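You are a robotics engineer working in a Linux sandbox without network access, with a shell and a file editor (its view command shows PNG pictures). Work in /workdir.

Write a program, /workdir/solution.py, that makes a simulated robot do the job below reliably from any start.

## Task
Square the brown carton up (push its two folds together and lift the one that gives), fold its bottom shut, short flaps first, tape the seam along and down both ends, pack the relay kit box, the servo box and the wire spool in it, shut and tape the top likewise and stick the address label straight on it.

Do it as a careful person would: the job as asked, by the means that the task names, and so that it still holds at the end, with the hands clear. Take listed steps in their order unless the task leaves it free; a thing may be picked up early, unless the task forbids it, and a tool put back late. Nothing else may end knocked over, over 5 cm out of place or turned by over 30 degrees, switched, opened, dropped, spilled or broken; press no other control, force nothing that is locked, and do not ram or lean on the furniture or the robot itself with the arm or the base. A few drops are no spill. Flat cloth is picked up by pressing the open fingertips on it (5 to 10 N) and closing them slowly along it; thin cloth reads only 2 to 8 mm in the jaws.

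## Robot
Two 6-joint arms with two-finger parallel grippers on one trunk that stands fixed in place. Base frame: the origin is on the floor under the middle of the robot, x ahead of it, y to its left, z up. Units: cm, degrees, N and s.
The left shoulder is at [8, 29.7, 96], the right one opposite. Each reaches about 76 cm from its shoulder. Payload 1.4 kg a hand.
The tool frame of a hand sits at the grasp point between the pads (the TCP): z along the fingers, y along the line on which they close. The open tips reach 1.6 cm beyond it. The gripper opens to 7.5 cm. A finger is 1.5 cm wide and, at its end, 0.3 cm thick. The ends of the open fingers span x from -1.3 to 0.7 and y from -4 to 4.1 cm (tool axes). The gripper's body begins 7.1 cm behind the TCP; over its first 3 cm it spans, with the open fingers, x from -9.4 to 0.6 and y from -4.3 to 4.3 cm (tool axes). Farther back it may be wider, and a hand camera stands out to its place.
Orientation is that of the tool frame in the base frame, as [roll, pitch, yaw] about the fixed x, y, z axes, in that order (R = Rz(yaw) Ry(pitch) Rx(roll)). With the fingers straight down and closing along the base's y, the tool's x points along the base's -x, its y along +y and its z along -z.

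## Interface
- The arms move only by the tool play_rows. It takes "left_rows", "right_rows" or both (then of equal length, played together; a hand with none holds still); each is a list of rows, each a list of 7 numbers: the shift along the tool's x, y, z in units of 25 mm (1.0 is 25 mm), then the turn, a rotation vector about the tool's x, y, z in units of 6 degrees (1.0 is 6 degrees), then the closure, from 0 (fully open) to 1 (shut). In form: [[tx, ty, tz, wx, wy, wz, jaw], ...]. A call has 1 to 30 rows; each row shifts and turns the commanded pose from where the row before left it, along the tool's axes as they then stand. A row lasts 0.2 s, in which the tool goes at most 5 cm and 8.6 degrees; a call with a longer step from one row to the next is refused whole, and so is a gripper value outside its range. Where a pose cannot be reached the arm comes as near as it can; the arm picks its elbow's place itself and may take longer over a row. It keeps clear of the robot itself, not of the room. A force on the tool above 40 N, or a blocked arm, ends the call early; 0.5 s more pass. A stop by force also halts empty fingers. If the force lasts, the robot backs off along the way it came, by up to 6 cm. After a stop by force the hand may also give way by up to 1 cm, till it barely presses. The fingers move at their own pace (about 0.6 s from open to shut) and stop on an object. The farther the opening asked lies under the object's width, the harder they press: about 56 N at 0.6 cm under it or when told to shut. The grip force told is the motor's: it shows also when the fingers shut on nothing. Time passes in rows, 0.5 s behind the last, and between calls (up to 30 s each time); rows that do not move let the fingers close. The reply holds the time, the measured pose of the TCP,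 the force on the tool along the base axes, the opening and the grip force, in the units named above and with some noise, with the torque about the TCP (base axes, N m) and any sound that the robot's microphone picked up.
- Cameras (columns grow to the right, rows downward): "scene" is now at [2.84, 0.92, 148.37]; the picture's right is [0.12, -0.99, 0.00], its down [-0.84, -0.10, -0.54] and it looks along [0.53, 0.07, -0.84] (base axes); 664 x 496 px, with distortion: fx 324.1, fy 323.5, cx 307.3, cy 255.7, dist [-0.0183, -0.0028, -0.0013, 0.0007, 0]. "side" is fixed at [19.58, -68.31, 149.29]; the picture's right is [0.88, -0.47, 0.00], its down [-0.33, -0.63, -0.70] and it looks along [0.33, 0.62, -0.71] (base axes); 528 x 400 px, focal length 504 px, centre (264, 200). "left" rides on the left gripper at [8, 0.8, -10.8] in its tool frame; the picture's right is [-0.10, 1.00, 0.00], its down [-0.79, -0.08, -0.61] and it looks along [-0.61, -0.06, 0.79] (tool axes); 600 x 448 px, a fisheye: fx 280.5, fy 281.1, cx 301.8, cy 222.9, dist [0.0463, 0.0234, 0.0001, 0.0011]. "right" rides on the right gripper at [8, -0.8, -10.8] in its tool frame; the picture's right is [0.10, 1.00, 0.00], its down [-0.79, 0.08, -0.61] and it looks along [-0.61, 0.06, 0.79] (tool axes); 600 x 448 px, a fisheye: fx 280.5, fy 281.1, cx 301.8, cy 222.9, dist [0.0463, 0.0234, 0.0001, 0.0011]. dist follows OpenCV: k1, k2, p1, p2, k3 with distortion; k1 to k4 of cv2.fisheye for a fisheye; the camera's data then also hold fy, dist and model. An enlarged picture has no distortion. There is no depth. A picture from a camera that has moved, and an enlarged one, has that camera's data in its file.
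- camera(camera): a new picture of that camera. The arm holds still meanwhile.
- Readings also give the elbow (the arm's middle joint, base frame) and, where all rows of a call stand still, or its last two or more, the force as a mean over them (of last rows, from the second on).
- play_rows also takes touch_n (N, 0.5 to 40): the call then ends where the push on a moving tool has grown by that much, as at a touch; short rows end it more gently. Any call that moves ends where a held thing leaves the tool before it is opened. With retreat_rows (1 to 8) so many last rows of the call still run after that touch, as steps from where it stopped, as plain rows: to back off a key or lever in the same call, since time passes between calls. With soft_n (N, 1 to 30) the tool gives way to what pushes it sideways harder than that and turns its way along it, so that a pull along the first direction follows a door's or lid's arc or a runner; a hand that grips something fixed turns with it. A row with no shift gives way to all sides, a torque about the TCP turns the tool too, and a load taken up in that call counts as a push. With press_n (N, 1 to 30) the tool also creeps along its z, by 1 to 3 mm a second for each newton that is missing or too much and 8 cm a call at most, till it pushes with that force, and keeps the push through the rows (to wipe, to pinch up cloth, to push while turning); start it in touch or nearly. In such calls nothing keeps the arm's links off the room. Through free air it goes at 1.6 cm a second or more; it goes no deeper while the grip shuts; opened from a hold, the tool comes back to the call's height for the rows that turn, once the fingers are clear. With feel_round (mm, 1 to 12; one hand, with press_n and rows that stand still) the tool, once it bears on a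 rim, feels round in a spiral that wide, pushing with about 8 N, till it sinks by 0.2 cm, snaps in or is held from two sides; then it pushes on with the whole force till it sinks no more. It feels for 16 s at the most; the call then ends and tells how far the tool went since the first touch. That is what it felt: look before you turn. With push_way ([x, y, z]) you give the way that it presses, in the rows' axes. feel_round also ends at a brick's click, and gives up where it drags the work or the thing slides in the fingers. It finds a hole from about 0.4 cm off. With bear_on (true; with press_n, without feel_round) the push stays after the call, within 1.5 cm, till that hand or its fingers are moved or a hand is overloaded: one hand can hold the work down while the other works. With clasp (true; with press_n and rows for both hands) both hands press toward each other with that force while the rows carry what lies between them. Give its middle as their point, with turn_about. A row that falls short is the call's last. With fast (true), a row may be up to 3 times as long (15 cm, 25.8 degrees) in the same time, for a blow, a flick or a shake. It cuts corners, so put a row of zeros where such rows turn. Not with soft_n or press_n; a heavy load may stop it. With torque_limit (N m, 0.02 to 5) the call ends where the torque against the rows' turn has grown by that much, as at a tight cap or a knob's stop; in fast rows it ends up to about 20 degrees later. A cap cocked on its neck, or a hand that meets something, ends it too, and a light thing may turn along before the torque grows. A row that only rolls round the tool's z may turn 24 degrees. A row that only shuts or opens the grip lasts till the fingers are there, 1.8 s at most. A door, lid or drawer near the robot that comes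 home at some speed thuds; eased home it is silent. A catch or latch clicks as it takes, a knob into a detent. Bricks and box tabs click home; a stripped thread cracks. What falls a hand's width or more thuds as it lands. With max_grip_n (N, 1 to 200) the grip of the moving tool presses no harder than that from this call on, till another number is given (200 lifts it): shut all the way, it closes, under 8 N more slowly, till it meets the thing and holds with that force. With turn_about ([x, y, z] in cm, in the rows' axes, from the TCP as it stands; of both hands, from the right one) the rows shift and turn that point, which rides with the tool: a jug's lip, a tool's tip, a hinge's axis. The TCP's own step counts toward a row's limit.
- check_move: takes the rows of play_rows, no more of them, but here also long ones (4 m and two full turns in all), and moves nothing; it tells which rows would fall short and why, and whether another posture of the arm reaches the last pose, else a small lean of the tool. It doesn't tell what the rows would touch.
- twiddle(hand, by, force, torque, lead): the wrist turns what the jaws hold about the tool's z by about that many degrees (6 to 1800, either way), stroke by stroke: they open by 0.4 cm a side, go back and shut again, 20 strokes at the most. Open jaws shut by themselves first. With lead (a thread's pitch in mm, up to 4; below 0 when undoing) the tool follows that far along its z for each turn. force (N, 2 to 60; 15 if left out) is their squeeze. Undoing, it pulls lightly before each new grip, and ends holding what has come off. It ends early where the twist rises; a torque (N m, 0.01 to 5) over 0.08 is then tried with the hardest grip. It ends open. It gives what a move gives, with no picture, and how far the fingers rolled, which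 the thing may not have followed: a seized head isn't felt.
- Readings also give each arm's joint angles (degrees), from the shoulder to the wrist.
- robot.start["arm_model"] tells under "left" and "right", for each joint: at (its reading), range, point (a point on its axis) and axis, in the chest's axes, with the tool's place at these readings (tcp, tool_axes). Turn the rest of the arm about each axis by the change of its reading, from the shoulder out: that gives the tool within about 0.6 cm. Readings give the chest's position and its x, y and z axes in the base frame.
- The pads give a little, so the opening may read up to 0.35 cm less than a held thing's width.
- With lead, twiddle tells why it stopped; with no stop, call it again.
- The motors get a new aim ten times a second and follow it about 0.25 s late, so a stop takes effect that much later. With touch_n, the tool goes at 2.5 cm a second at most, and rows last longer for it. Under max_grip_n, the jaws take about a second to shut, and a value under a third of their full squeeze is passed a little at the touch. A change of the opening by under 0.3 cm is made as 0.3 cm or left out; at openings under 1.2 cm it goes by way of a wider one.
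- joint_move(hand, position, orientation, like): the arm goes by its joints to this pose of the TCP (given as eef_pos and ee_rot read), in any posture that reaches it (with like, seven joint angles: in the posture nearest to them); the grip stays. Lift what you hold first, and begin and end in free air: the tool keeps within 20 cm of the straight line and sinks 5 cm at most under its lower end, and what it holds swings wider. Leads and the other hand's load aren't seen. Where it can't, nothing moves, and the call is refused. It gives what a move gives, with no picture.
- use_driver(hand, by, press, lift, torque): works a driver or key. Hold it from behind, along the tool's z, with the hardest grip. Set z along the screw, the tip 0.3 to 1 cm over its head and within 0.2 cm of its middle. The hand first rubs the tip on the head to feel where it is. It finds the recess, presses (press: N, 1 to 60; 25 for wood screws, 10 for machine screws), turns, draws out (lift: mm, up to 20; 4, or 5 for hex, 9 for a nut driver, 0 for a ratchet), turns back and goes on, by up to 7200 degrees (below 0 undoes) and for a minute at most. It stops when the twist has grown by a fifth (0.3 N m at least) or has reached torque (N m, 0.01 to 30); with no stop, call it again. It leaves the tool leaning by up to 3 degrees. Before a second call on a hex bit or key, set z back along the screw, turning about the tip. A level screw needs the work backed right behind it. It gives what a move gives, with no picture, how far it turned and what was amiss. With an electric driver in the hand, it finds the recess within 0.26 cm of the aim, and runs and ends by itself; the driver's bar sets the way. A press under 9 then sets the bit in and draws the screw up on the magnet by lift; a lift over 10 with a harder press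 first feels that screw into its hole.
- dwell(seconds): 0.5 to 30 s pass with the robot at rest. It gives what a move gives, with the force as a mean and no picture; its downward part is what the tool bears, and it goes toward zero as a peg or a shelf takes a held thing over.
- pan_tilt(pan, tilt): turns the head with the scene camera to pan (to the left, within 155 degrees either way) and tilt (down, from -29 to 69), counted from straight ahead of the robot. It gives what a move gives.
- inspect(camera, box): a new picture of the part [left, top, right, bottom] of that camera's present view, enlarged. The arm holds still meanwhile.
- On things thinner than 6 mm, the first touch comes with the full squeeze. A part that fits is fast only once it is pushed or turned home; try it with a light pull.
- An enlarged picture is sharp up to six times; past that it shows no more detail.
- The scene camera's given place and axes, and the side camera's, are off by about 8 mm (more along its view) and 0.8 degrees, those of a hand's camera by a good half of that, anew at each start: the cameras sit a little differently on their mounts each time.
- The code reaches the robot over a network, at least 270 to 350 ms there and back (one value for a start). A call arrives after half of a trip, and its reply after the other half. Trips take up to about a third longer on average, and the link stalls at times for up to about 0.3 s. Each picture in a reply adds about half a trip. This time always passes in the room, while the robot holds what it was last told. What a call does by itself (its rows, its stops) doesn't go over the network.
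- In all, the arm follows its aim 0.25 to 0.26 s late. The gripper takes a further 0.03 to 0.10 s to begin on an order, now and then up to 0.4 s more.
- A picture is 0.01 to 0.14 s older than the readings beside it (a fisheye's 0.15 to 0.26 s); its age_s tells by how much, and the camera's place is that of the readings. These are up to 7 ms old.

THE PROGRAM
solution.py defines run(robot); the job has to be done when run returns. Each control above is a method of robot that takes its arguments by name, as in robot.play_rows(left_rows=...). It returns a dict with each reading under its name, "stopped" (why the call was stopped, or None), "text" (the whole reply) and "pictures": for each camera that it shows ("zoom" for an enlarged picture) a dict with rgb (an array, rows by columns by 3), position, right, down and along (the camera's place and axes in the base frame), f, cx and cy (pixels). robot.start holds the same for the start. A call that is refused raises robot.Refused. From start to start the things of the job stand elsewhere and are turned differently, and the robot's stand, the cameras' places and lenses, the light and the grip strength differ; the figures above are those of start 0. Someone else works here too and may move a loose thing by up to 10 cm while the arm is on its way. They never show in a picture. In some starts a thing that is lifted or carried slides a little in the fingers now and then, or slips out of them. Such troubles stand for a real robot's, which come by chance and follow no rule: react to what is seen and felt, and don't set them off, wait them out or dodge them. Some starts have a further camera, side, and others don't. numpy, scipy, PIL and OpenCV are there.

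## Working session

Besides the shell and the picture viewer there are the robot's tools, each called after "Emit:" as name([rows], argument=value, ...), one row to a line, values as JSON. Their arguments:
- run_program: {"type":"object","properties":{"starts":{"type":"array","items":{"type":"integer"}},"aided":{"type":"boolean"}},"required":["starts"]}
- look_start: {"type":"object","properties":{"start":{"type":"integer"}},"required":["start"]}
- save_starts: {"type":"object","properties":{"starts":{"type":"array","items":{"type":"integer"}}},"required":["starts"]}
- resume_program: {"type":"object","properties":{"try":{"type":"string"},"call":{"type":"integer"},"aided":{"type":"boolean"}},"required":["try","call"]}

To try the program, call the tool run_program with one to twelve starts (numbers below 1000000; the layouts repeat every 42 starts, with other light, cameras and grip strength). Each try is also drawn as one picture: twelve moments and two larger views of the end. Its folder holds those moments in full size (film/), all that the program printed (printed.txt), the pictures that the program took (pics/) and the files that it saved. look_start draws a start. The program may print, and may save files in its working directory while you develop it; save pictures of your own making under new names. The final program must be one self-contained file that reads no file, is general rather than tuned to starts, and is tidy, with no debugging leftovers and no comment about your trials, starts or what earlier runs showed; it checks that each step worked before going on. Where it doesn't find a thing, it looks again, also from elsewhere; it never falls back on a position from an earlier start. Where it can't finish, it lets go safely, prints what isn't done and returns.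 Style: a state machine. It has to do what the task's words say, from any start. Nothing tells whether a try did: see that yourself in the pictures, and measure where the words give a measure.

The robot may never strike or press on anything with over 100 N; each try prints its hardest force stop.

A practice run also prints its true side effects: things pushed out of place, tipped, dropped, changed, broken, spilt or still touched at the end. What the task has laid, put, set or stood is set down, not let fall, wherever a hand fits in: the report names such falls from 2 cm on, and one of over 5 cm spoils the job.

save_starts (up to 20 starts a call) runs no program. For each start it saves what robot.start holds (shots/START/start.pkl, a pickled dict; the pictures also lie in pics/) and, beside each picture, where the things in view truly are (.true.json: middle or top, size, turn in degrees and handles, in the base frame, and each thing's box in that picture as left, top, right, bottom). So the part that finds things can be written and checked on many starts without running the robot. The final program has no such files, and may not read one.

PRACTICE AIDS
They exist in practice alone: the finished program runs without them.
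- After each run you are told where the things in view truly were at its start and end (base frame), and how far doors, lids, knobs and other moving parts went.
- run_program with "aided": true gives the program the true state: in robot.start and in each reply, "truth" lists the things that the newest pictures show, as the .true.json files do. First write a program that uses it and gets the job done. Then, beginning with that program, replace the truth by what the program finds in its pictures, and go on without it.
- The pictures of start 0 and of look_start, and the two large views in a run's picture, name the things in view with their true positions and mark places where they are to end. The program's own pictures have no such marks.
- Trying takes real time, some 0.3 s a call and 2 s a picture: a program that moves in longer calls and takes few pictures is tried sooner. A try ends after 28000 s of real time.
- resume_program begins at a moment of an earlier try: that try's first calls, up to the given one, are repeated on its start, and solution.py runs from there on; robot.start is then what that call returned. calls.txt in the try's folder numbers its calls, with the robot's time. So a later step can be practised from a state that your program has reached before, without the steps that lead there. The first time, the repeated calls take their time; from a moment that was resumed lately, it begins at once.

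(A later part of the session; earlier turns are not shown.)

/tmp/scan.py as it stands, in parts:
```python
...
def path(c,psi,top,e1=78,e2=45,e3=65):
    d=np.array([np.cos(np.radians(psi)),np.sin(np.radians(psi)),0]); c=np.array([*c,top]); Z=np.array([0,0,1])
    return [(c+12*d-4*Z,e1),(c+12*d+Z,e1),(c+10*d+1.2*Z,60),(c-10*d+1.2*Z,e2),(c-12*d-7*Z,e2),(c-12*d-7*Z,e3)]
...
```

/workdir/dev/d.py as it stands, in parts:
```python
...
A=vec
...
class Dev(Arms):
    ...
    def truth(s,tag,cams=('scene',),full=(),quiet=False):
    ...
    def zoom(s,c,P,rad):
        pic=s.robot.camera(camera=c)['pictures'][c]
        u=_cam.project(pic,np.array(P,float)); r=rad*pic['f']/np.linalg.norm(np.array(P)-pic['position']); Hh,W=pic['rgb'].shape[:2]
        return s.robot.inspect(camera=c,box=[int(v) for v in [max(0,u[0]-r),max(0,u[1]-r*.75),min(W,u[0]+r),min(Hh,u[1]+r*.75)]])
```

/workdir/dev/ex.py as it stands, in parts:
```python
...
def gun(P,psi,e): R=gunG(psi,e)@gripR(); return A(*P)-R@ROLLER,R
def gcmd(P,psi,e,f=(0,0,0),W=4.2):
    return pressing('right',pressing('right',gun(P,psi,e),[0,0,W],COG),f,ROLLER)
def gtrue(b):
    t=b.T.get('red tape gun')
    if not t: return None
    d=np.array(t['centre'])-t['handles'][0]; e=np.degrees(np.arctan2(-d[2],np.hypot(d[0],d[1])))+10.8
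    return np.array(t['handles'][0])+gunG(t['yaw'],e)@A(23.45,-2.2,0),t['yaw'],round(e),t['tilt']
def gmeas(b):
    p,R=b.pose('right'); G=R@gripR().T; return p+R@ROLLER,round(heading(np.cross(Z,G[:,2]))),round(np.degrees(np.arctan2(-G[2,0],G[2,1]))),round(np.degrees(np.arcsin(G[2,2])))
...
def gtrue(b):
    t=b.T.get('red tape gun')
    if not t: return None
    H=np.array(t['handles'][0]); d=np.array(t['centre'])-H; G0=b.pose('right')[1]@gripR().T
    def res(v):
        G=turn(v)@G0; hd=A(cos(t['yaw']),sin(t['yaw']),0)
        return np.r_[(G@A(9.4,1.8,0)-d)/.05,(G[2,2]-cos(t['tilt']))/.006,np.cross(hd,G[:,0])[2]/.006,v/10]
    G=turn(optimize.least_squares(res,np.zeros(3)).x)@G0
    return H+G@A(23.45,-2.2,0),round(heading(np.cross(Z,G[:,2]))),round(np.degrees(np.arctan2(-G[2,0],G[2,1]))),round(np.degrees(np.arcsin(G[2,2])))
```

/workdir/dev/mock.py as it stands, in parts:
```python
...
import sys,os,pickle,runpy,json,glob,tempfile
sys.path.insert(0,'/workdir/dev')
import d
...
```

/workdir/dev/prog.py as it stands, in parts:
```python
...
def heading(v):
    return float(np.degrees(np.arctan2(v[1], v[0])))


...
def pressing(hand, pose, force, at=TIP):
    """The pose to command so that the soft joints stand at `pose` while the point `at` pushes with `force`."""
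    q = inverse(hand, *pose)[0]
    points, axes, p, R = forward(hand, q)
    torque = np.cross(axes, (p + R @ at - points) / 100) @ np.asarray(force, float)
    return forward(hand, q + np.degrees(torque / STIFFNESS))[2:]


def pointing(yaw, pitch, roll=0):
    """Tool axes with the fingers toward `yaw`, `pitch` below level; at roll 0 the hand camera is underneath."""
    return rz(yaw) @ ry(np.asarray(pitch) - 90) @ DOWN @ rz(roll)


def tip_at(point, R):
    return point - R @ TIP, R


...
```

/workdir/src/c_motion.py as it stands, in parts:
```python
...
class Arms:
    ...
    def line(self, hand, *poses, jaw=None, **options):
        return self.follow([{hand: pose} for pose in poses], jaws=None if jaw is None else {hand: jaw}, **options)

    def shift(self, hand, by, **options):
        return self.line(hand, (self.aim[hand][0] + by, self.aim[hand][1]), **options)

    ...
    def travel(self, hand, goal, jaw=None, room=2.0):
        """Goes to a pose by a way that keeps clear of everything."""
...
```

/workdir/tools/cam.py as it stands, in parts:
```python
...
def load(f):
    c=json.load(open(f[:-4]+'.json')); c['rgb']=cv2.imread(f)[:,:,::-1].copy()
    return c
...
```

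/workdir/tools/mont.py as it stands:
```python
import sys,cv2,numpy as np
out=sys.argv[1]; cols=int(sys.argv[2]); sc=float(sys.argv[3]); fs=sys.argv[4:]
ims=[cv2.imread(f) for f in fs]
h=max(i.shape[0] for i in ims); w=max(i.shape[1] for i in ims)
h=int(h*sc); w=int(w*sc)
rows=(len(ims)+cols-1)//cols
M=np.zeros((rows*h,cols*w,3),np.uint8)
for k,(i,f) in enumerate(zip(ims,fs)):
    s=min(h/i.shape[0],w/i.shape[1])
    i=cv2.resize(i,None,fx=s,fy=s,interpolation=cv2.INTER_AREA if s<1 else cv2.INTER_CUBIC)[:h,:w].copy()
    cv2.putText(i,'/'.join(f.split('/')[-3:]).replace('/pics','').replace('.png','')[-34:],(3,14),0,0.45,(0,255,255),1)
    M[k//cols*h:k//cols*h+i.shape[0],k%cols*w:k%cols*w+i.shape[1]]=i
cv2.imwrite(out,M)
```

View /workdir/view/m.png

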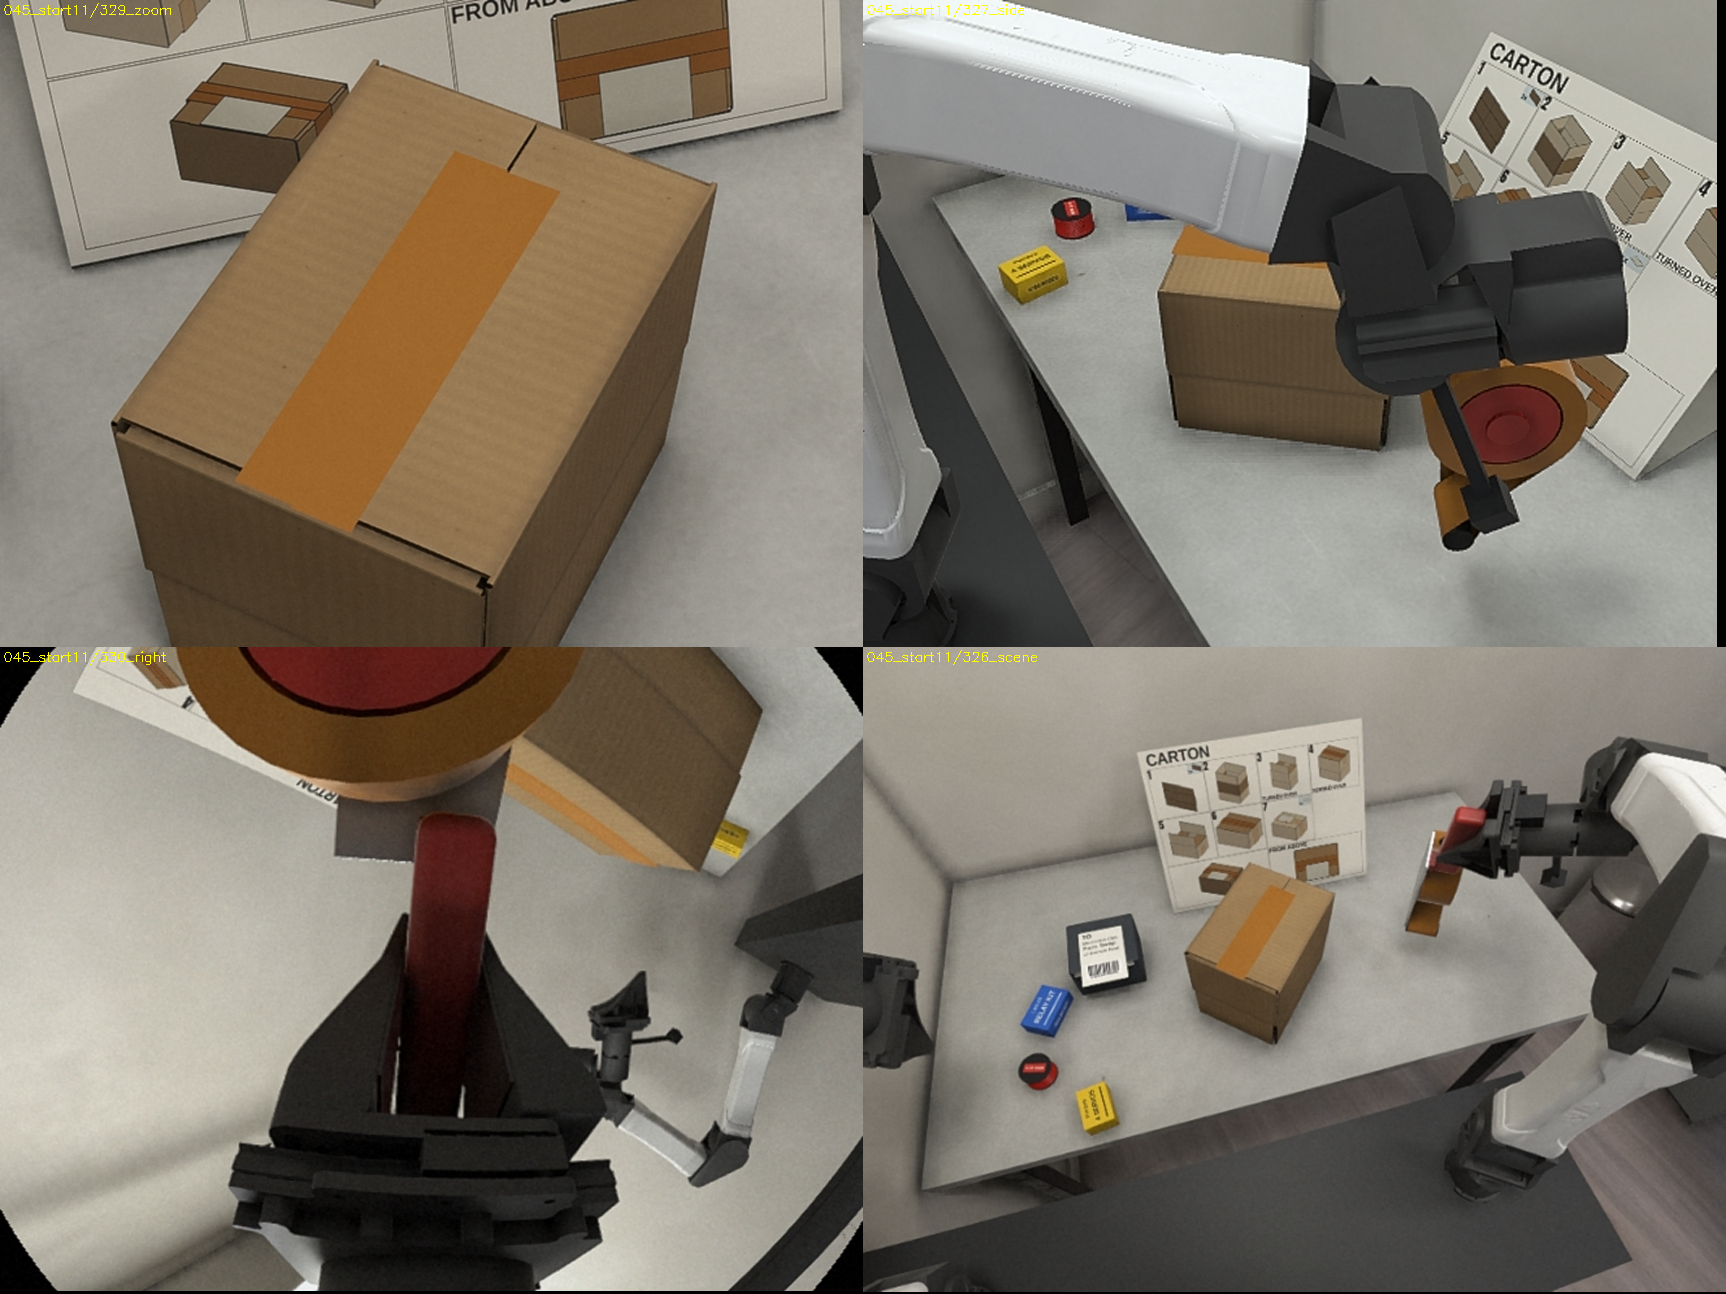

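```bash
cd /workdir; sed -i 's/return H+G@A(23.45,-2.2,0),round/return H+G@A(23.45,-2.94,0),round/' dev/ex.py
cat > solution.py <<'E'
import sys; sys.path.insert(0,'/workdir/dev')
from ex import *
def run(robot):
    b=Dev(robot); c,a,d=A(46.6,-14,86.6),Z,-rz(-43)@X; psi=heading(-d); w=np.cross(Z,-d); top=A(c[0],c[1],92.1)
    L=lambda P:A((P-top)@d,(P-top)@w,P[2]-92.1); M=lambda:L(gmeas(b)[0])
    def rep(tag,pic=False):
        b.truth(tag,('side',)); g=gtrue(b); m=gmeas(b)
        print('    true',g and (L(g[0]),g[1:]),'meas',L(m[0]),m[1:],b.reply['right_force'])
        if pic: b.zoom('side',m[0]+[0,0,1],14)
    def C(s,z,e,f=(0,0,0)):  # measured coordinates
        return gcmd(top+s*d+[0,0,z]+1.0*w,psi+2,e-3,f)
    def G(*a,**k): b.line('right',C(*a),**k)
    G(-14,-4,92,7*d,step=.5); rep('press'); s0=M()[0]
    G(s0,-1.5,92,7*d,step=.5); rep('up'); s0=M()[0]; z=-1.5
    for k in range(15):
        z+=.3; G(s0,z,92,5*d,step=.5); print(round(z,1),M())
        if M()[0]>s0+1.6: break
    s,_,z=M(); G(s+.5,z,90,[0,0,-6],step=.5); rep('down',1); z=M()[2]
    G(-3,z,80,[0,0,-7],step=.7); rep('top'); b.zoom('side',top-10.8*d-[0,0,3],7)
    R=pointing(psi-35,35); P=top+6.3*d
    b.line('left',tip_at(P+[0,0,.5],R),step=.5); b.line('left',tip_at(P+[0,0,3],R),step=.5)
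    R2=pointing(psi-50,25,-40); P2=top+6*d+6*w
    b.line('left',tip_at(P2+[0,0,3],R2),step=1.,jaw=1); b.line('left',pressing('left',tip_at(P2+[0,0,.5],R2),[0,0,-15]),step=.5); rep('side')
    G(7,z+1,30,[0,0,-8],step=.7); rep('top'); s=7; z0=M()[2]
    for k in range(15):
        s+=.5; G(s,z0,30,[0,0,-8],step=.5); print(s,M())
        if M()[2]<z0-.8: break
    s,_,z=M(); G(s,z0-2.6,30,step=.5); rep('off')
    G(s,z0-2.8,30,-7*d,step=.5); rep('wall',1); s=M()[0]
    G(s,z0-7,30,-7*d,step=.5); rep('wall',1)
    for e in (36,42,48,54):
        G(s,z0-7,e,-5*d,step=.5); rep('cut%d'%e)
    b.shift('right',6*d+[0,0,4],step=1); b.shift('right',[0,0,8]); b.line('left',tip_at(P2+[0,0,.5],R2),step=.5); b.shift('left',[0,0,5])
    b.env['carton']=Box(c+[0,0,-3.5],[10.9,7.9,9.2],rz(psi))
    b.travel('left',tip_at(A(32,28,101),pointing(-20,60)))
    b.travel('right',gun(A(50,-42,88),-30,60))
    b.zoom('scene',top-[0,0,3],17)
E
python3 dev/mock.py runs/043_start11 487 | grep -i -E "margin|error|line"
```

```text
(no output)
```

Emit:
resume_program(try="043_start11", call=215, aided=true)

```text
start 11: the program ran to its end; ended at 583 s after 62 calls; force stops 0; side effects: post gun is still touched; picture: runs/046_start11/film.png
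truly, at the start (base frame, cm): brown carton middle [44.5, -8.5, 74.2], turned -90.0 degrees; relay kit box middle [50.6, 24.2, 75.5], turned -28.0 degrees; brown carton inside top [40.0, -8.5, 81.8], turned -90.0 degrees; servo box middle [30.6, 17.1, 75.7], turned 8.0 degrees; wire spool middle [39.3, 26.0, 75.6], turned 77.0 degrees; address label middle [55.5, 12.5, 81.5], turned -90.0 degrees; brown carton left bottom flap middle [36.0, -5.5, 74.8], turned to 0.0 degrees (shut 90.0, open 0.0); brown carton front bottom flap middle [35.6, -8.5, 74.2], turned to 0.0 degrees (shut 90.0, open 0.0); brown carton left wall middle [44.5, -5.5, 74.8], turned to 2.0 degrees (shut 90.0, open 0.0); brown carton back bottom flap middle [35.6, -23.5, 75.1], turned to 0.0 degrees (shut 90.0, open 0.0); brown carton right bottom flap middle [36.0, -26.5, 74.4], turned to -0.0 degrees (shut 90.0, open 0.0); brown carton back wall middle [44.5, -23.5, 75.1], turned to 178.0 degrees (shut 90.0, open 0.0); brown carton left top flap middle [53.0, -5.5, 74.8], turned to 0.0 degrees (shut 90.0, open 0.0); brown carton right wall middle [44.5, -26.5, 74.4], turned to 2.0 degrees (shut 90.0, open 0.0); brown carton front top flap middle [53.4, -8.5, 74.2], turned to 0.0 degrees (shut 90.0, open 0.0); label feeder middle [58.1, 12.5, 77.7], turned -90.0 degrees
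truly, at the end (base frame, cm): brown carton middle [42.7, -19.9, 86.6], turned -40.0 degrees; relay kit box middle [50.6, 24.2, 75.5], turned -28.0 degrees; brown carton inside top [47.6, -14.0, 91.1], turned -40.0 degrees; servo box middle [30.6, 17.1, 75.7], turned 8.0 degrees; wire spool middle [39.3, 26.0, 75.6], turned 77.0 degrees; address label middle [55.5, 12.5, 81.5], turned -90.0 degrees; red tape gun middle [44.5, -40.8, 99.5], turned -41.0 degrees; brown carton front bottom flap middle [45.1, -16.9, 91.7], turned to 90.2 degrees (shut 90.0, open 0.0); brown carton right bottom flap middle [52.9, -18.4, 91.2], turned to 91.6 degrees (shut 90.0, open 0.0); brown carton right wall middle [55.9, -20.8, 86.6], turned to 89.5 degrees (shut 90.0, open 0.0); brown carton back bottom flap middle [50.2, -11.1, 91.7], turned to 90.2 degrees (shut 90.0, open 0.0); brown carton left bottom flap middle [42.4, -9.6, 91.3], turned to 89.9 degrees (shut 90.0, open 0.0); brown carton front top flap middle [42.7, -19.8, 77.8], turned to 1.2 degrees (shut 90.0, open 0.0); brown carton right top flap middle [55.8, -20.9, 78.2], turned to 0.0 degrees (shut 90.0, open 0.0); brown carton left wall middle [39.5, -7.1, 86.6], turned to 89.5 degrees (shut 90.0, open 0.0); brown carton back wall middle [52.6, -8.1, 86.6], turned to 90.5 degrees (shut 90.0, open 0.0)
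truly, parts that move: brown carton left bottom flap turns from 90 (shut) to 0 (open) degrees: 0 at the start, 0 to 91.7 on the way, 89.9 at the end; brown carton front bottom flap turns from 90 (shut) to 0 (open) degrees: 0 at the start, 0 to 90.4 on the way, 90.2 at the end; brown carton left wall turns from 90 (shut) to 0 (open) degrees: 2 at the start, 2 to 89.5 on the way, 89.5 at the end; brown carton back bottom flap turns from 90 (shut) to 0 (open) degrees: 0 at the start, 0 to 90.2 on the way, 90.2 at the end; brown carton right bottom flap turns from 90 (shut) to 0 (open) degrees: -0 at the start, -0 to 91.6 on the way, 91.6 at the end; brown carton back wall turns from 90 (shut) to 0 (open) degrees: 178 at the start, 90.5 to 178 on the way, 90.5 at the end; brown carton left top flap turns from 90 (shut) to 0 (open) degrees: 0 at the start, 0 to 0.9 on the way, 0.9 at the end; brown carton right wall turns from 90 (shut) to 0 (open) degrees: 2 at the start, 2 to 89.5 on the way, 89.5 at the end
   1.12   0.99]
0.9 [-8.85  0.63  1.28]
  | heard: rip
down bbf:89 fbf:90 lbf:92 lw:90 rbf:92 c [ 46.6 -13.9  86.6] ax [0. 0. 1.] L 136 Lz 0.00
    true (array([-4.03, -0.09,  1.15]), (-41, 94, 0)) meas [-6.17  0.65  1.24] (-40, 91, 0) [5.0, -2.2, 8.5]
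  | heard: rip, rip
top bbf:89 btf:4 fbf:90 lbf:92 lw:90 rbf:92 C [41.6, -19.1, 86.6]
    true (array([-1.75,  0.94,  1.22]), (-43, 79, -1)) meas [-3.61  1.66  1.87] (-41, 76, -1) [4.8, -0.1, 8.8]
side bbf:90 btf:2 fbf:90 lbf:90 lw:90 rbf:92 c [ 46.8 -13.8  86.6] ax [0. 0. 1.] L 137 Lz 0.00
    true (array([-1.7 ,  0.78,  1.12]), (-42, 79, -1)) meas [-3.61  1.54  1.82] (-41, 76, -1) [1.7, -1.4, 7.0]
  | heard: rip
top bbf:90 fbf:90 lbf:90 lw:90 rbf:92 c [ 46.8 -13.8  86.6] ax [0. 0. 1.] L 137 Lz 0.00
    true (array([ 6.36, -0.57,  1.36]), (-43, 25, 1)) meas [6.4  0.61 2.8 ] (-41, 25, 1) [1.4, -4.1, 3.4]
  | heard: rip
7.5 [7.17 0.73 2.85]
8.0 [7.7  0.74 2.82]
8.5 [8.21 0.76 2.81]
  | heard: rip
9.0 [8.76 0.77 2.82]
9.5 [9.23 0.72 2.78]
10.0 [9.53 0.66 2.79]
10.5 [10.15  0.69  2.78]
11.0 [12.87  1.27 -0.05]
off bbf:90 fbf:90 lbf:90 lw:89 rbf:92 c [ 46.8 -13.8  86.6] ax [0. 0. 1.] L 137 Lz 0.00
    true (array([13.61,  0.26, -2.03]), (-42, 29, -1)) meas [13.32  1.19 -0.18] (-41, 28, 0) [-0.3, -1.0, -0.3]
wall bbf:90 fbf:90 lbf:90 lw:90 rbf:92 c [ 46.8 -13.8  86.6] ax [0. 0. 1.] L 137 Lz 0.00
    true (array([12.11, -1.19, -1.28]), (-45, 27, 0)) meas [11.43 -0.43  0.8 ] (-44, 25, 1) [-2.4, 1.7, -0.7]
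  | heard: rip
wall bbf:90 fbf:90 lbf:90 lw:90 rbf:92 c [ 47.6 -14.   86.6] ax [0. 0. 1.] L 140 Lz 0.00
    true (array([11.27, -0.99, -6.01]), (-44, 29, 0)) meas [10.56 -0.21 -3.87] (-43, 26, 1) [-5.2, 2.5, 0.3]
cut36 bbf:90 fbf:90 lbf:90 lw:90 rbf:92 c [ 47.6 -14.   86.6] ax [0. 0. 1.] L 140 Lz 0.00
    true (array([11.27, -0.71, -5.91]), (-44, 34, 0)) meas [10.4   0.17 -3.72] (-43, 32, 0) [-2.1, 2.8, -8.9]
cut42 bbf:90 fbf:90 lbf:90 lw:90 rbf:92 c [ 47.6 -14.   86.6] ax [0. 0. 1.] L 140 Lz 0.00
    true (array([11.09, -0.67, -5.53]), (-44, 39, 0)) meas [10.17  0.21 -3.55] (-43, 37, 0) [-3.1, 3.2, -8.6]
cut48 bbf:90 fbf:90 lbf:90 lw:90 rbf:92 c [ 47.7 -14.   86.6] ax [0. 0. 1.] L 140 Lz 0.00
    true (array([11.31, -0.63, -5.55]), (-44, 45, 0)) meas [ 9.96  0.2  -3.54] (-43, 43, 0) [-2.6, 2.9, -9.3]
  | heard: snap
cut54 bbf:90 fbf:90 lbf:90 lw:90 rbf:92 c [ 47.7 -14.   86.6] ax [0. 0. 1.] L 140 Lz 0.00
    true (array([11.33, -0.51, -5.49]), (-45, 51, 0)) meas [ 9.89  0.33 -3.6 ] (-43, 49, 0) [-3.7, 2.7, -9.2]
```

```bash
cd /workdir; head -18 runs/046_start11/printed.txt; python3 tools/mont.py view/m.png 3 1 runs/046_start11/pics/*zoom.png
```

```text
press bbf:87 fbf:90 lbf:91 lw:90 rbf:91 c [ 46.6 -14.   86.6] ax [0. 0. 1.] L 137 Lz -0.00
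    true (array([-12.17,   0.35,  -4.42]), (-42, 92, 0)) meas [-13.84   1.08  -4.01] (-40, 89, 0) [9.9, -3.8, -1.2]
  | heard: rip
up bbf:89 fbf:90 lbf:91 lw:90 rbf:91 c [ 46.4 -13.6  86.9] ax [-0.02  0.02  1.  ] L 137 Lz -0.03
    true (array([-11.85,  -0.07,  -1.94]), (-42, 92, 1)) meas [-13.28   0.79  -1.55] (-40, 89, 0) [-6.3, -1.3, -9.3]
-1.2 [-13.33   0.93  -1.45]
-0.9 [-13.35   0.95  -1.1 ]
  | heard: rip
-0.6 [-13.3    1.06  -0.66]
-0.3 [-13.28   1.03  -0.15]
0.0 [-13.26   1.05   0.1 ]
0.3 [-13.27   1.01   0.57]
  | heard: rip
0.6 [-13.11   1.12   0.99]
0.9 [-8.85  0.63  1.28]
  | heard: rip
down bbf:89 fbf:90 lbf:92 lw:90 rbf:92 c [ 46.6 -13.9  86.6] ax [0. 0. 1.] L 136 Lz 0.00
    true (array([-4.03, -0.09,  1.15]), (-41, 94, 0)) meas [-6.17  0.65  1.24] (-40, 91, 0) [5.0, -2.2, 8.5]
```

View /workdir/view/m.png

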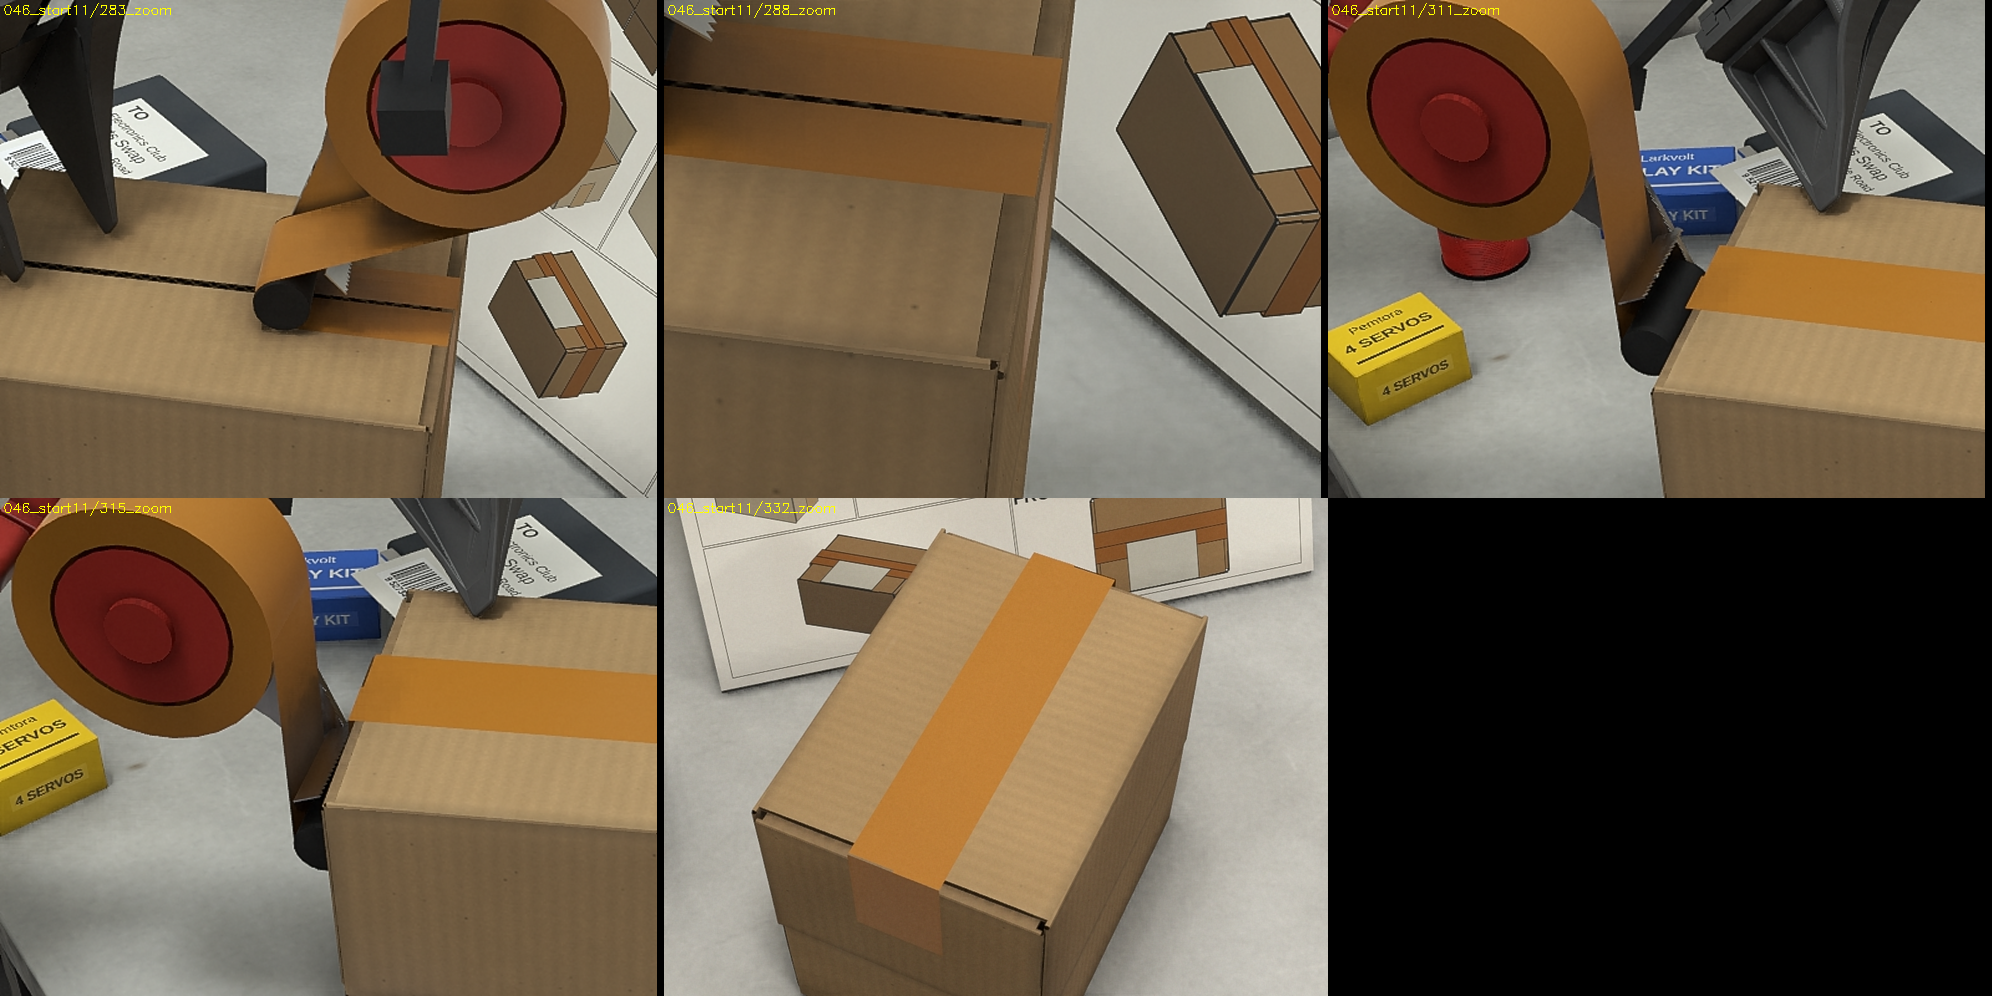

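```bash
cd /workdir
tail -4 runs/046_start11/calls.txt; python3 - <<'E'
import json
for t in json.load(open('/workdir/shots/11/pics/000_scene.true.json')) if isinstance(json.load(open('/workdir/shots/11/pics/000_scene.true.json')),list) else json.load(open('/workdir/shots/11/pics/000_scene.true.json')).get('things'):
    if 'label' in t['name'] or 'leaf' in t['name'] or 'box' in t['name'] or 'spool' in t['name']: print(t)
E
python3 tools/mont.py view/m.png 3 1 runs/00[567]_start11/pics/*zoom.png; python3 -c "
import cv2; i=cv2.imread('/workdir/view/m.png'); cv2.imwrite('/workdir/view/m.png',cv2.resize(i,None,fx=.55,fy=.55,interpolation=cv2.INTER_AREA))"
```

```text
274 576.3 s play_rows
275 581.8 s play_rows
276 582.2 s camera
277 582.7 s inspect
{'name': 'relay kit box', 'centre': [50.6, 24.2, 75.5], 'size': [8.2, 5.2, 3.0], 'yaw': -28.0, 'tilt': 0, 'foot_top_z': [74.0, 77.0], 'box': [204, 214, 244, 253]}
{'name': 'servo box', 'centre': [30.6, 17.1, 75.7], 'size': [6.4, 4.6, 3.4], 'yaw': 8.0, 'tilt': 0, 'foot_top_z': [74.0, 77.4], 'box': [227, 294, 251, 329]}
{'name': 'wire spool', 'centre': [39.3, 26.0, 75.6], 'size': [5.2, 5.2, 3.2], 'yaw': 77.0, 'tilt': 0, 'foot_top_z': [74.0, 77.2], 'box': [193, 260, 220, 287]}
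{'name': 'address label', 'centre': [55.5, 12.5, 81.5], 'size': [7.6, 11.4, 0.0], 'yaw': -90.0, 'tilt': 0, 'foot_top_z': [81.4, 81.6], 'box': [253, 185, 291, 225]}
{'name': 'label feeder', 'centre': [58.1, 12.5, 77.7], 'size': [12.0, 11.8, 7.5], 'yaw': -90.0, 'tilt': 0, 'foot_top_z': [74.0, 81.5], 'box': [247, 177, 302, 233]}
```

View /workdir/view/m.png

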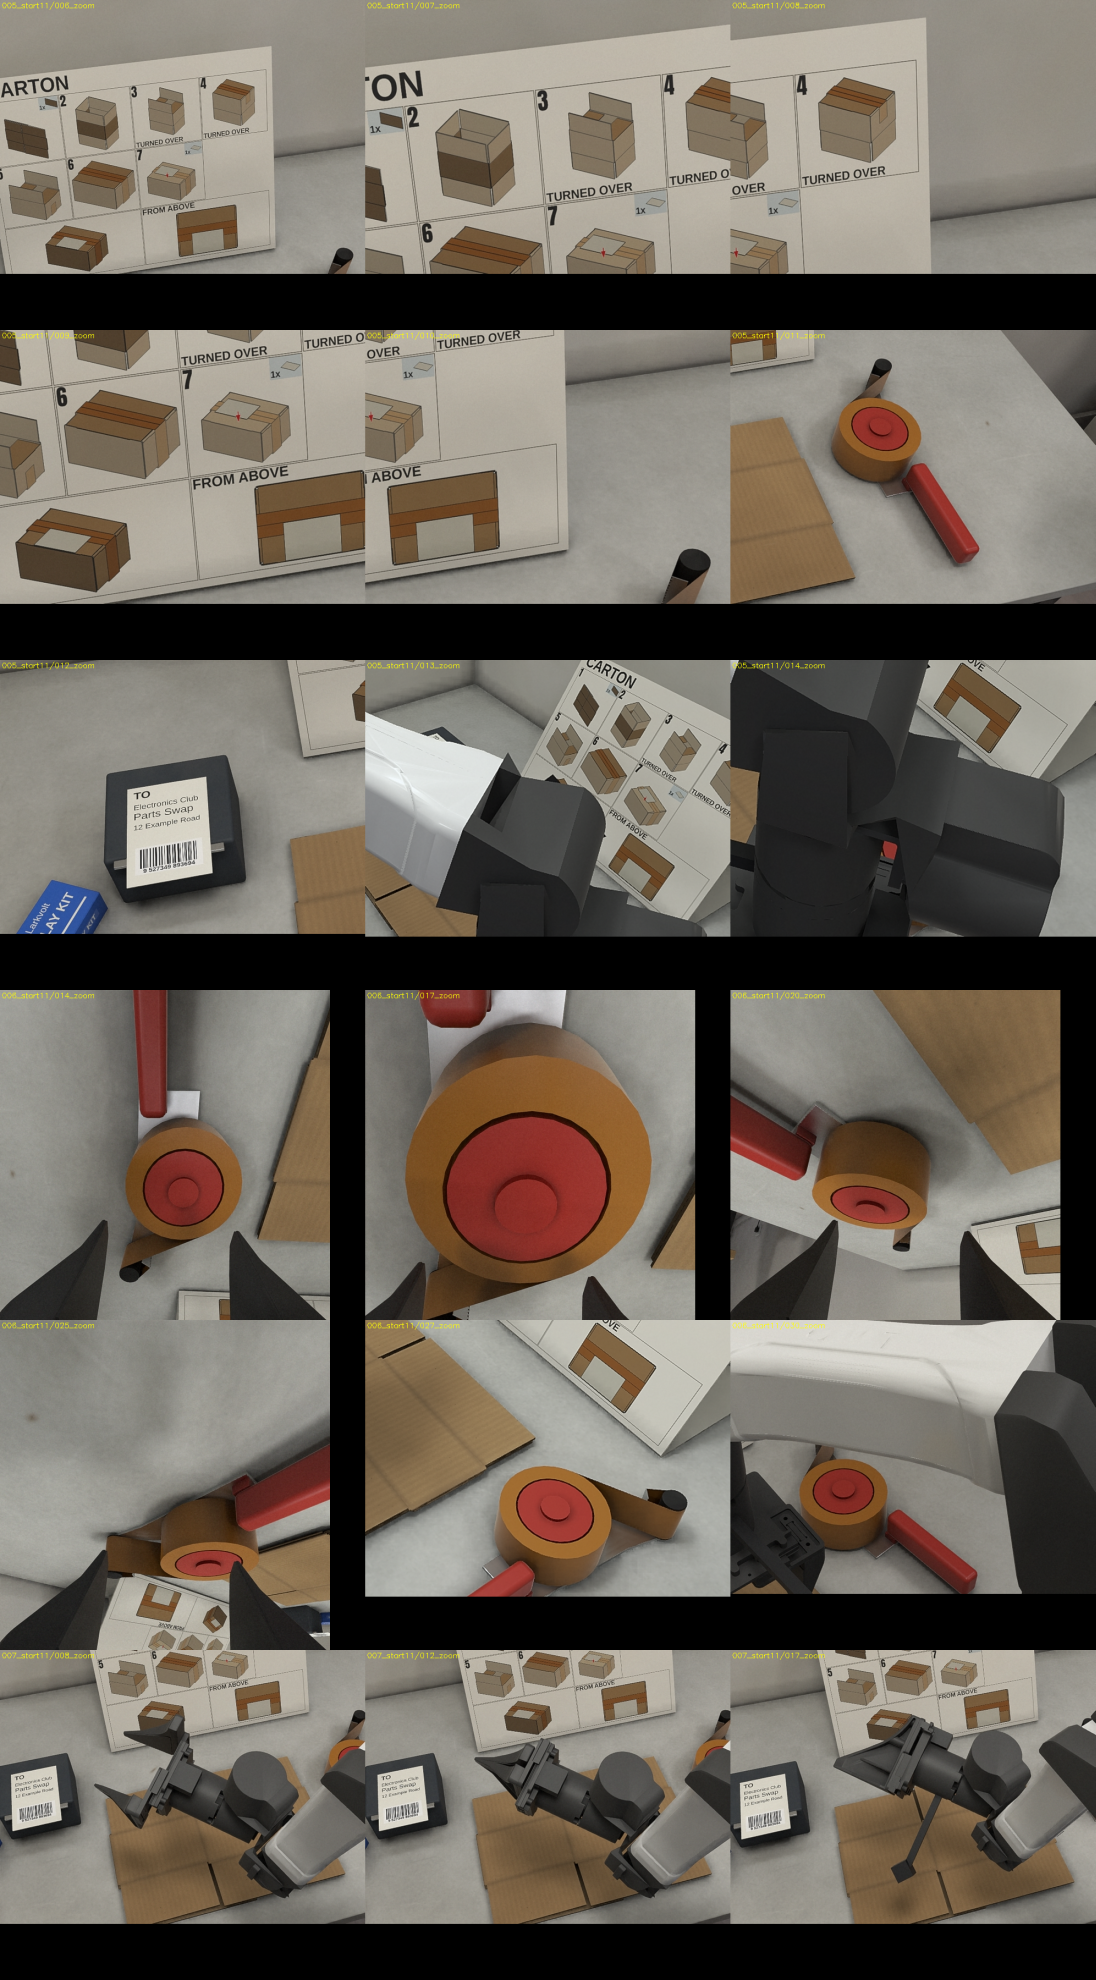

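```bash
cd /workdir; cat tools/summ.py | head -20; python3 tools/summ.py | cut -c1-200
```

```text
import json,glob,pickle,sys,numpy as np
for s in range(44):
    T={}
    for c in ['scene','left','right','side']:
        try: d=json.load(open(f'shots/{s}/pics/000_{c}.true.json'))
        except: continue
        for t in d['things']: T.setdefault(t['name'],t)
    def f(n):
        t=T.get(n)
        if not t: return '       -      '
        p=t.get('centre',t.get('top')); return '%3.0f,%3.0f,%4.0f  '%(p[0],p[1],t['yaw'])
    ins=T['brown carton inside']
    lw=T.get('brown carton left wall'); 
    print('%2d'%s,'in',f('brown carton inside'),'c',f('brown carton'),'lab',f('address label'),'gun',f('red tape gun'),'lf',f('leaflet'), 'lw', lw and (lw['centre'],lw['axis'][:2]))
 0 in  39, -3, -68   c  43, -1, -68   lab  57, 17, -90   gun        -       lf        -       lw ([41.8, 1.7, 74.8], [-0.93, -0.38])
 1 in  49, -7,-108   c        -       lab  60, 18, -90   gun        -       lf        -       lw ([54.5, -5.1, 74.8], [-0.95, 0.3])
 2 in  48, -8, -94   c        -       lab  70, 13, -68   gun        -       lf        -       lw ([52.9, -4.9, 74.8], [-1.0, 0.07])
 3 in  41,  4, -97   c  46,  4, -97   lab  65,  9, -79   gun        -       lf        -       lw ([45.8, 6.5, 74.8], [-0.99, 0.11])
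 4 in  31, -3, -77   c  36, -2, -77   lab  55, 21, -96   gun        -       lf        -       lw ([35.0, 1.0, 74.8], [-0.98, -0.22])
 5 in  42,-12, -82   c  46,-12, -82   lab  66, 10, -86   gun        -       lf        -       lw ([45.9, -8.7, 74.8], [-0.99, -0.14])
 6 in  35,-12, -85   c  40,-12, -85   lab  51, 13, -74   gun  44,-44,  -8   lf        -       lw ([39.6, -8.9, 74.8], [-1.0, -0.08])
 7 in  53, -9, 173   c        -       lab  56, 12, -90   gun        -       lf        -       lw ([55.1, -13.4, 74.8], [0.13, 0.99])
 8 in  46, -6,-105   c        -       lab  68, 15, -96   gun        -       lf        -       lw ([51.6, -4.4, 74.8], [-0.97, 0.25])
 9 in  44, 30, -53   c        -       lab  35, 53, -54   gun        -       lf        -       lw ([46.1, 34.8, 74.8], [-0.79, -0.61])
10 in  34, -5, -85   c  38, -5, -85   lab  57, 14, -99   gun        -       lf        -       lw ([37.7, -1.9, 74.8], [-1.0, -0.09])
11 in  40, -8, -90   c  44, -8, -90   lab  56, 12, -90   gun        -       lf        -       lw ([44.5, -5.5, 74.8], [-1.0, 0.0])
12 in  40,-10,-100   c  44,-11,-100   lab  65, 12, -99   gun        -       lf        -       lw ([44.4, -8.1, 74.8], [-0.99, 0.17])
13 in  35, -8, -90   c  40, -8, -90   lab  50, 12, -90   gun        -       lf        -       lw ([39.5, -5.5, 74.8], [-1.0, 0.0])
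14 in  47, -6,-116   c        -       lab  63, 22,-115   gun        -       lf        -       lw ([52.7, -5.5, 74.8], [-0.9, 0.44])
15 in  37, -7, -83   c  42, -6, -83   lab  41, 16, -81   gun        -       lf        -       lw ([41.5, -3.5, 74.8], [-0.99, -0.12])
16 in  37, -6, -81   c  42, -6, -81   lab  56, 16, -80   gun        -       lf        -       lw ([41.3, -2.6, 74.8], [-0.99, -0.16])
17 in  35, -2, -83   c  40, -2, -83   lab  59, 16, -98   gun        -       lf        -       lw ([39.1, 1.3, 74.8], [-0.99, -0.12])
18 in  27, -7, -93   c  32, -7, -93   lab  51, 15, -91   gun        -       lf        -       lw ([31.6, -4.1, 74.8], [-1.0, 0.05])
19 in  35, -2, -85   c  40, -1, -85   lab  59, 21,-114   gun  49,-38,  26   lf        -       lw ([39.3, 1.6, 74.8], [-1.0, -0.09])
20 in  30, -7, -74   c  35, -6, -74   lab  43, 16, -85   gun        -       lf        -       lw ([33.7, -3.1, 74.8], [-0.96, -0.28])
21 in  32,-18,-132   c        -       lab  60,-24,-125   gun  12,-59, -33   lf  48,-68,-138   lw ([37.3, -18.4, 74.8], [-0.75, 0.66])
22 in  37, -4, -82   c  41, -3, -82   lab  53, 20, -93   gun        -       lf        -       lw ([40.7, 0.0, 74.8], [-0.99, -0.13])
23 in  35, -8, -90   c  40, -8, -90   lab  50, 12, -90   gun        -       lf        -       lw ([39.5, -5.5, 74.8], [-1.0, 0.0])
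24 in  42, -8, -90   c  47, -8, -90   lab  66,  8, -65   gun  54,-41,  -2   lf        -       lw ([46.7, -5.2, 74.8], [-1.0, 0.0])
25 in  45, -4, -90   c  50, -4, -90   lab  60, 18, -90   gun        -       lf        -       lw ([49.5, -0.5, 74.8], [-1.0, 0.0])
26 in  49, -6,-131   c        -       lab  65, 14, -73   gun        -       lf        -       lw ([54.7, -6.4, 74.8], [-0.76, 0.65])
27 in  46, 20, -26   c  48, 24, -26   lab  42, 53, -72   gun        -       lf        -       lw ([45.2, 24.8, 74.8], [-0.44, -0.9])
28 in  30, -6, -69   c  34, -4, -69   lab  41, 20, -87   gun        -       lf        -       lw ([33.4, -1.7, 74.8], [-0.94, -0.35])
29 in  41,-10,-112   c        -       lab  57, 16,-100   gun        -       lf        -       lw ([46.0, -8.5, 74.8], [-0.92, 0.38])
30 in  44, -8, -97   c  49, -9, -97   lab  56, 12, -90   gun        -       lf        -       lw ([49.2, -5.9, 74.8], [-0.99, 0.13])
31 in  46, -8, -75   c  50, -7, -75   lab  66, 16, -86   gun        -       lf        -       lw ([49.0, -4.2, 74.8], [-0.97, -0.26])
32 in  36, -3, -82   c  40, -2, -82   lab  63, 26, -73   gun        -       lf        -       lw ([40.1, 0.7, 74.8], [-0.99, -0.14])
33 in  43, -9,-102   c  48,-10,-102   lab  60, 12,-102   gun        -       lf        -       lw ([48.4, -6.9, 74.8], [-0.98, 0.2])
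34 in  48, -8,-111   c        -       lab  60, 12, -90   gun        -       lf        -       lw ([53.0, -6.2, 74.8], [-0.94, 0.35])
35 in  34, -9, -89   c  39, -9, -89   lab  60, 15,-125   gun        -       lf        -       lw ([38.5, -6.0, 74.8], [-1.0, -0.01])
36 in  46,-10, -95   c        -       lab  67, 13,-129   gun        -       lf        -       lw ([50.2, -7.8, 74.8], [-1.0, 0.09])
37 in  48,-13, -88   c        -       lab  67, 10, -84   gun        -       lf        -       lw ([52.0, -9.9, 74.8], [-1.0, -0.03])
38 in  41, -7, -88   c        -       lab  52, 17, -71   gun        -       lf        -       lw ([45.6, -4.1, 74.8], [-1.0, -0.04])
39 in  40, -8, -90   c  44, -8, -90   lab  56, 12, -90   gun        -       lf        -       lw ([44.5, -5.5, 74.8], [-1.0, 0.0])
40 in  34,  3, -97   c  39,  2, -97   lab  45, 29,-101   gun        -       lf        -       lw ([39.1, 5.3, 74.8], [-0.99, 0.13])
41 in  36, -9,-103   c        -       lab  60, 14,-119   gun        -       lf        -       lw ([41.0, -7.3, 74.8], [-0.98, 0.22])
42 in  39, -3, -68   c  43, -1, -68   lab  57, 17, -90   gun        -       lf        -       lw ([41.8, 1.7, 74.8], [-0.93, -0.38])
43 in  49, -7,-108   c        -       lab  60, 18, -90   gun  53,-43,  15   lf        -       lw ([54.5, -5.1, 74.8], [-0.95, 0.3])
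```

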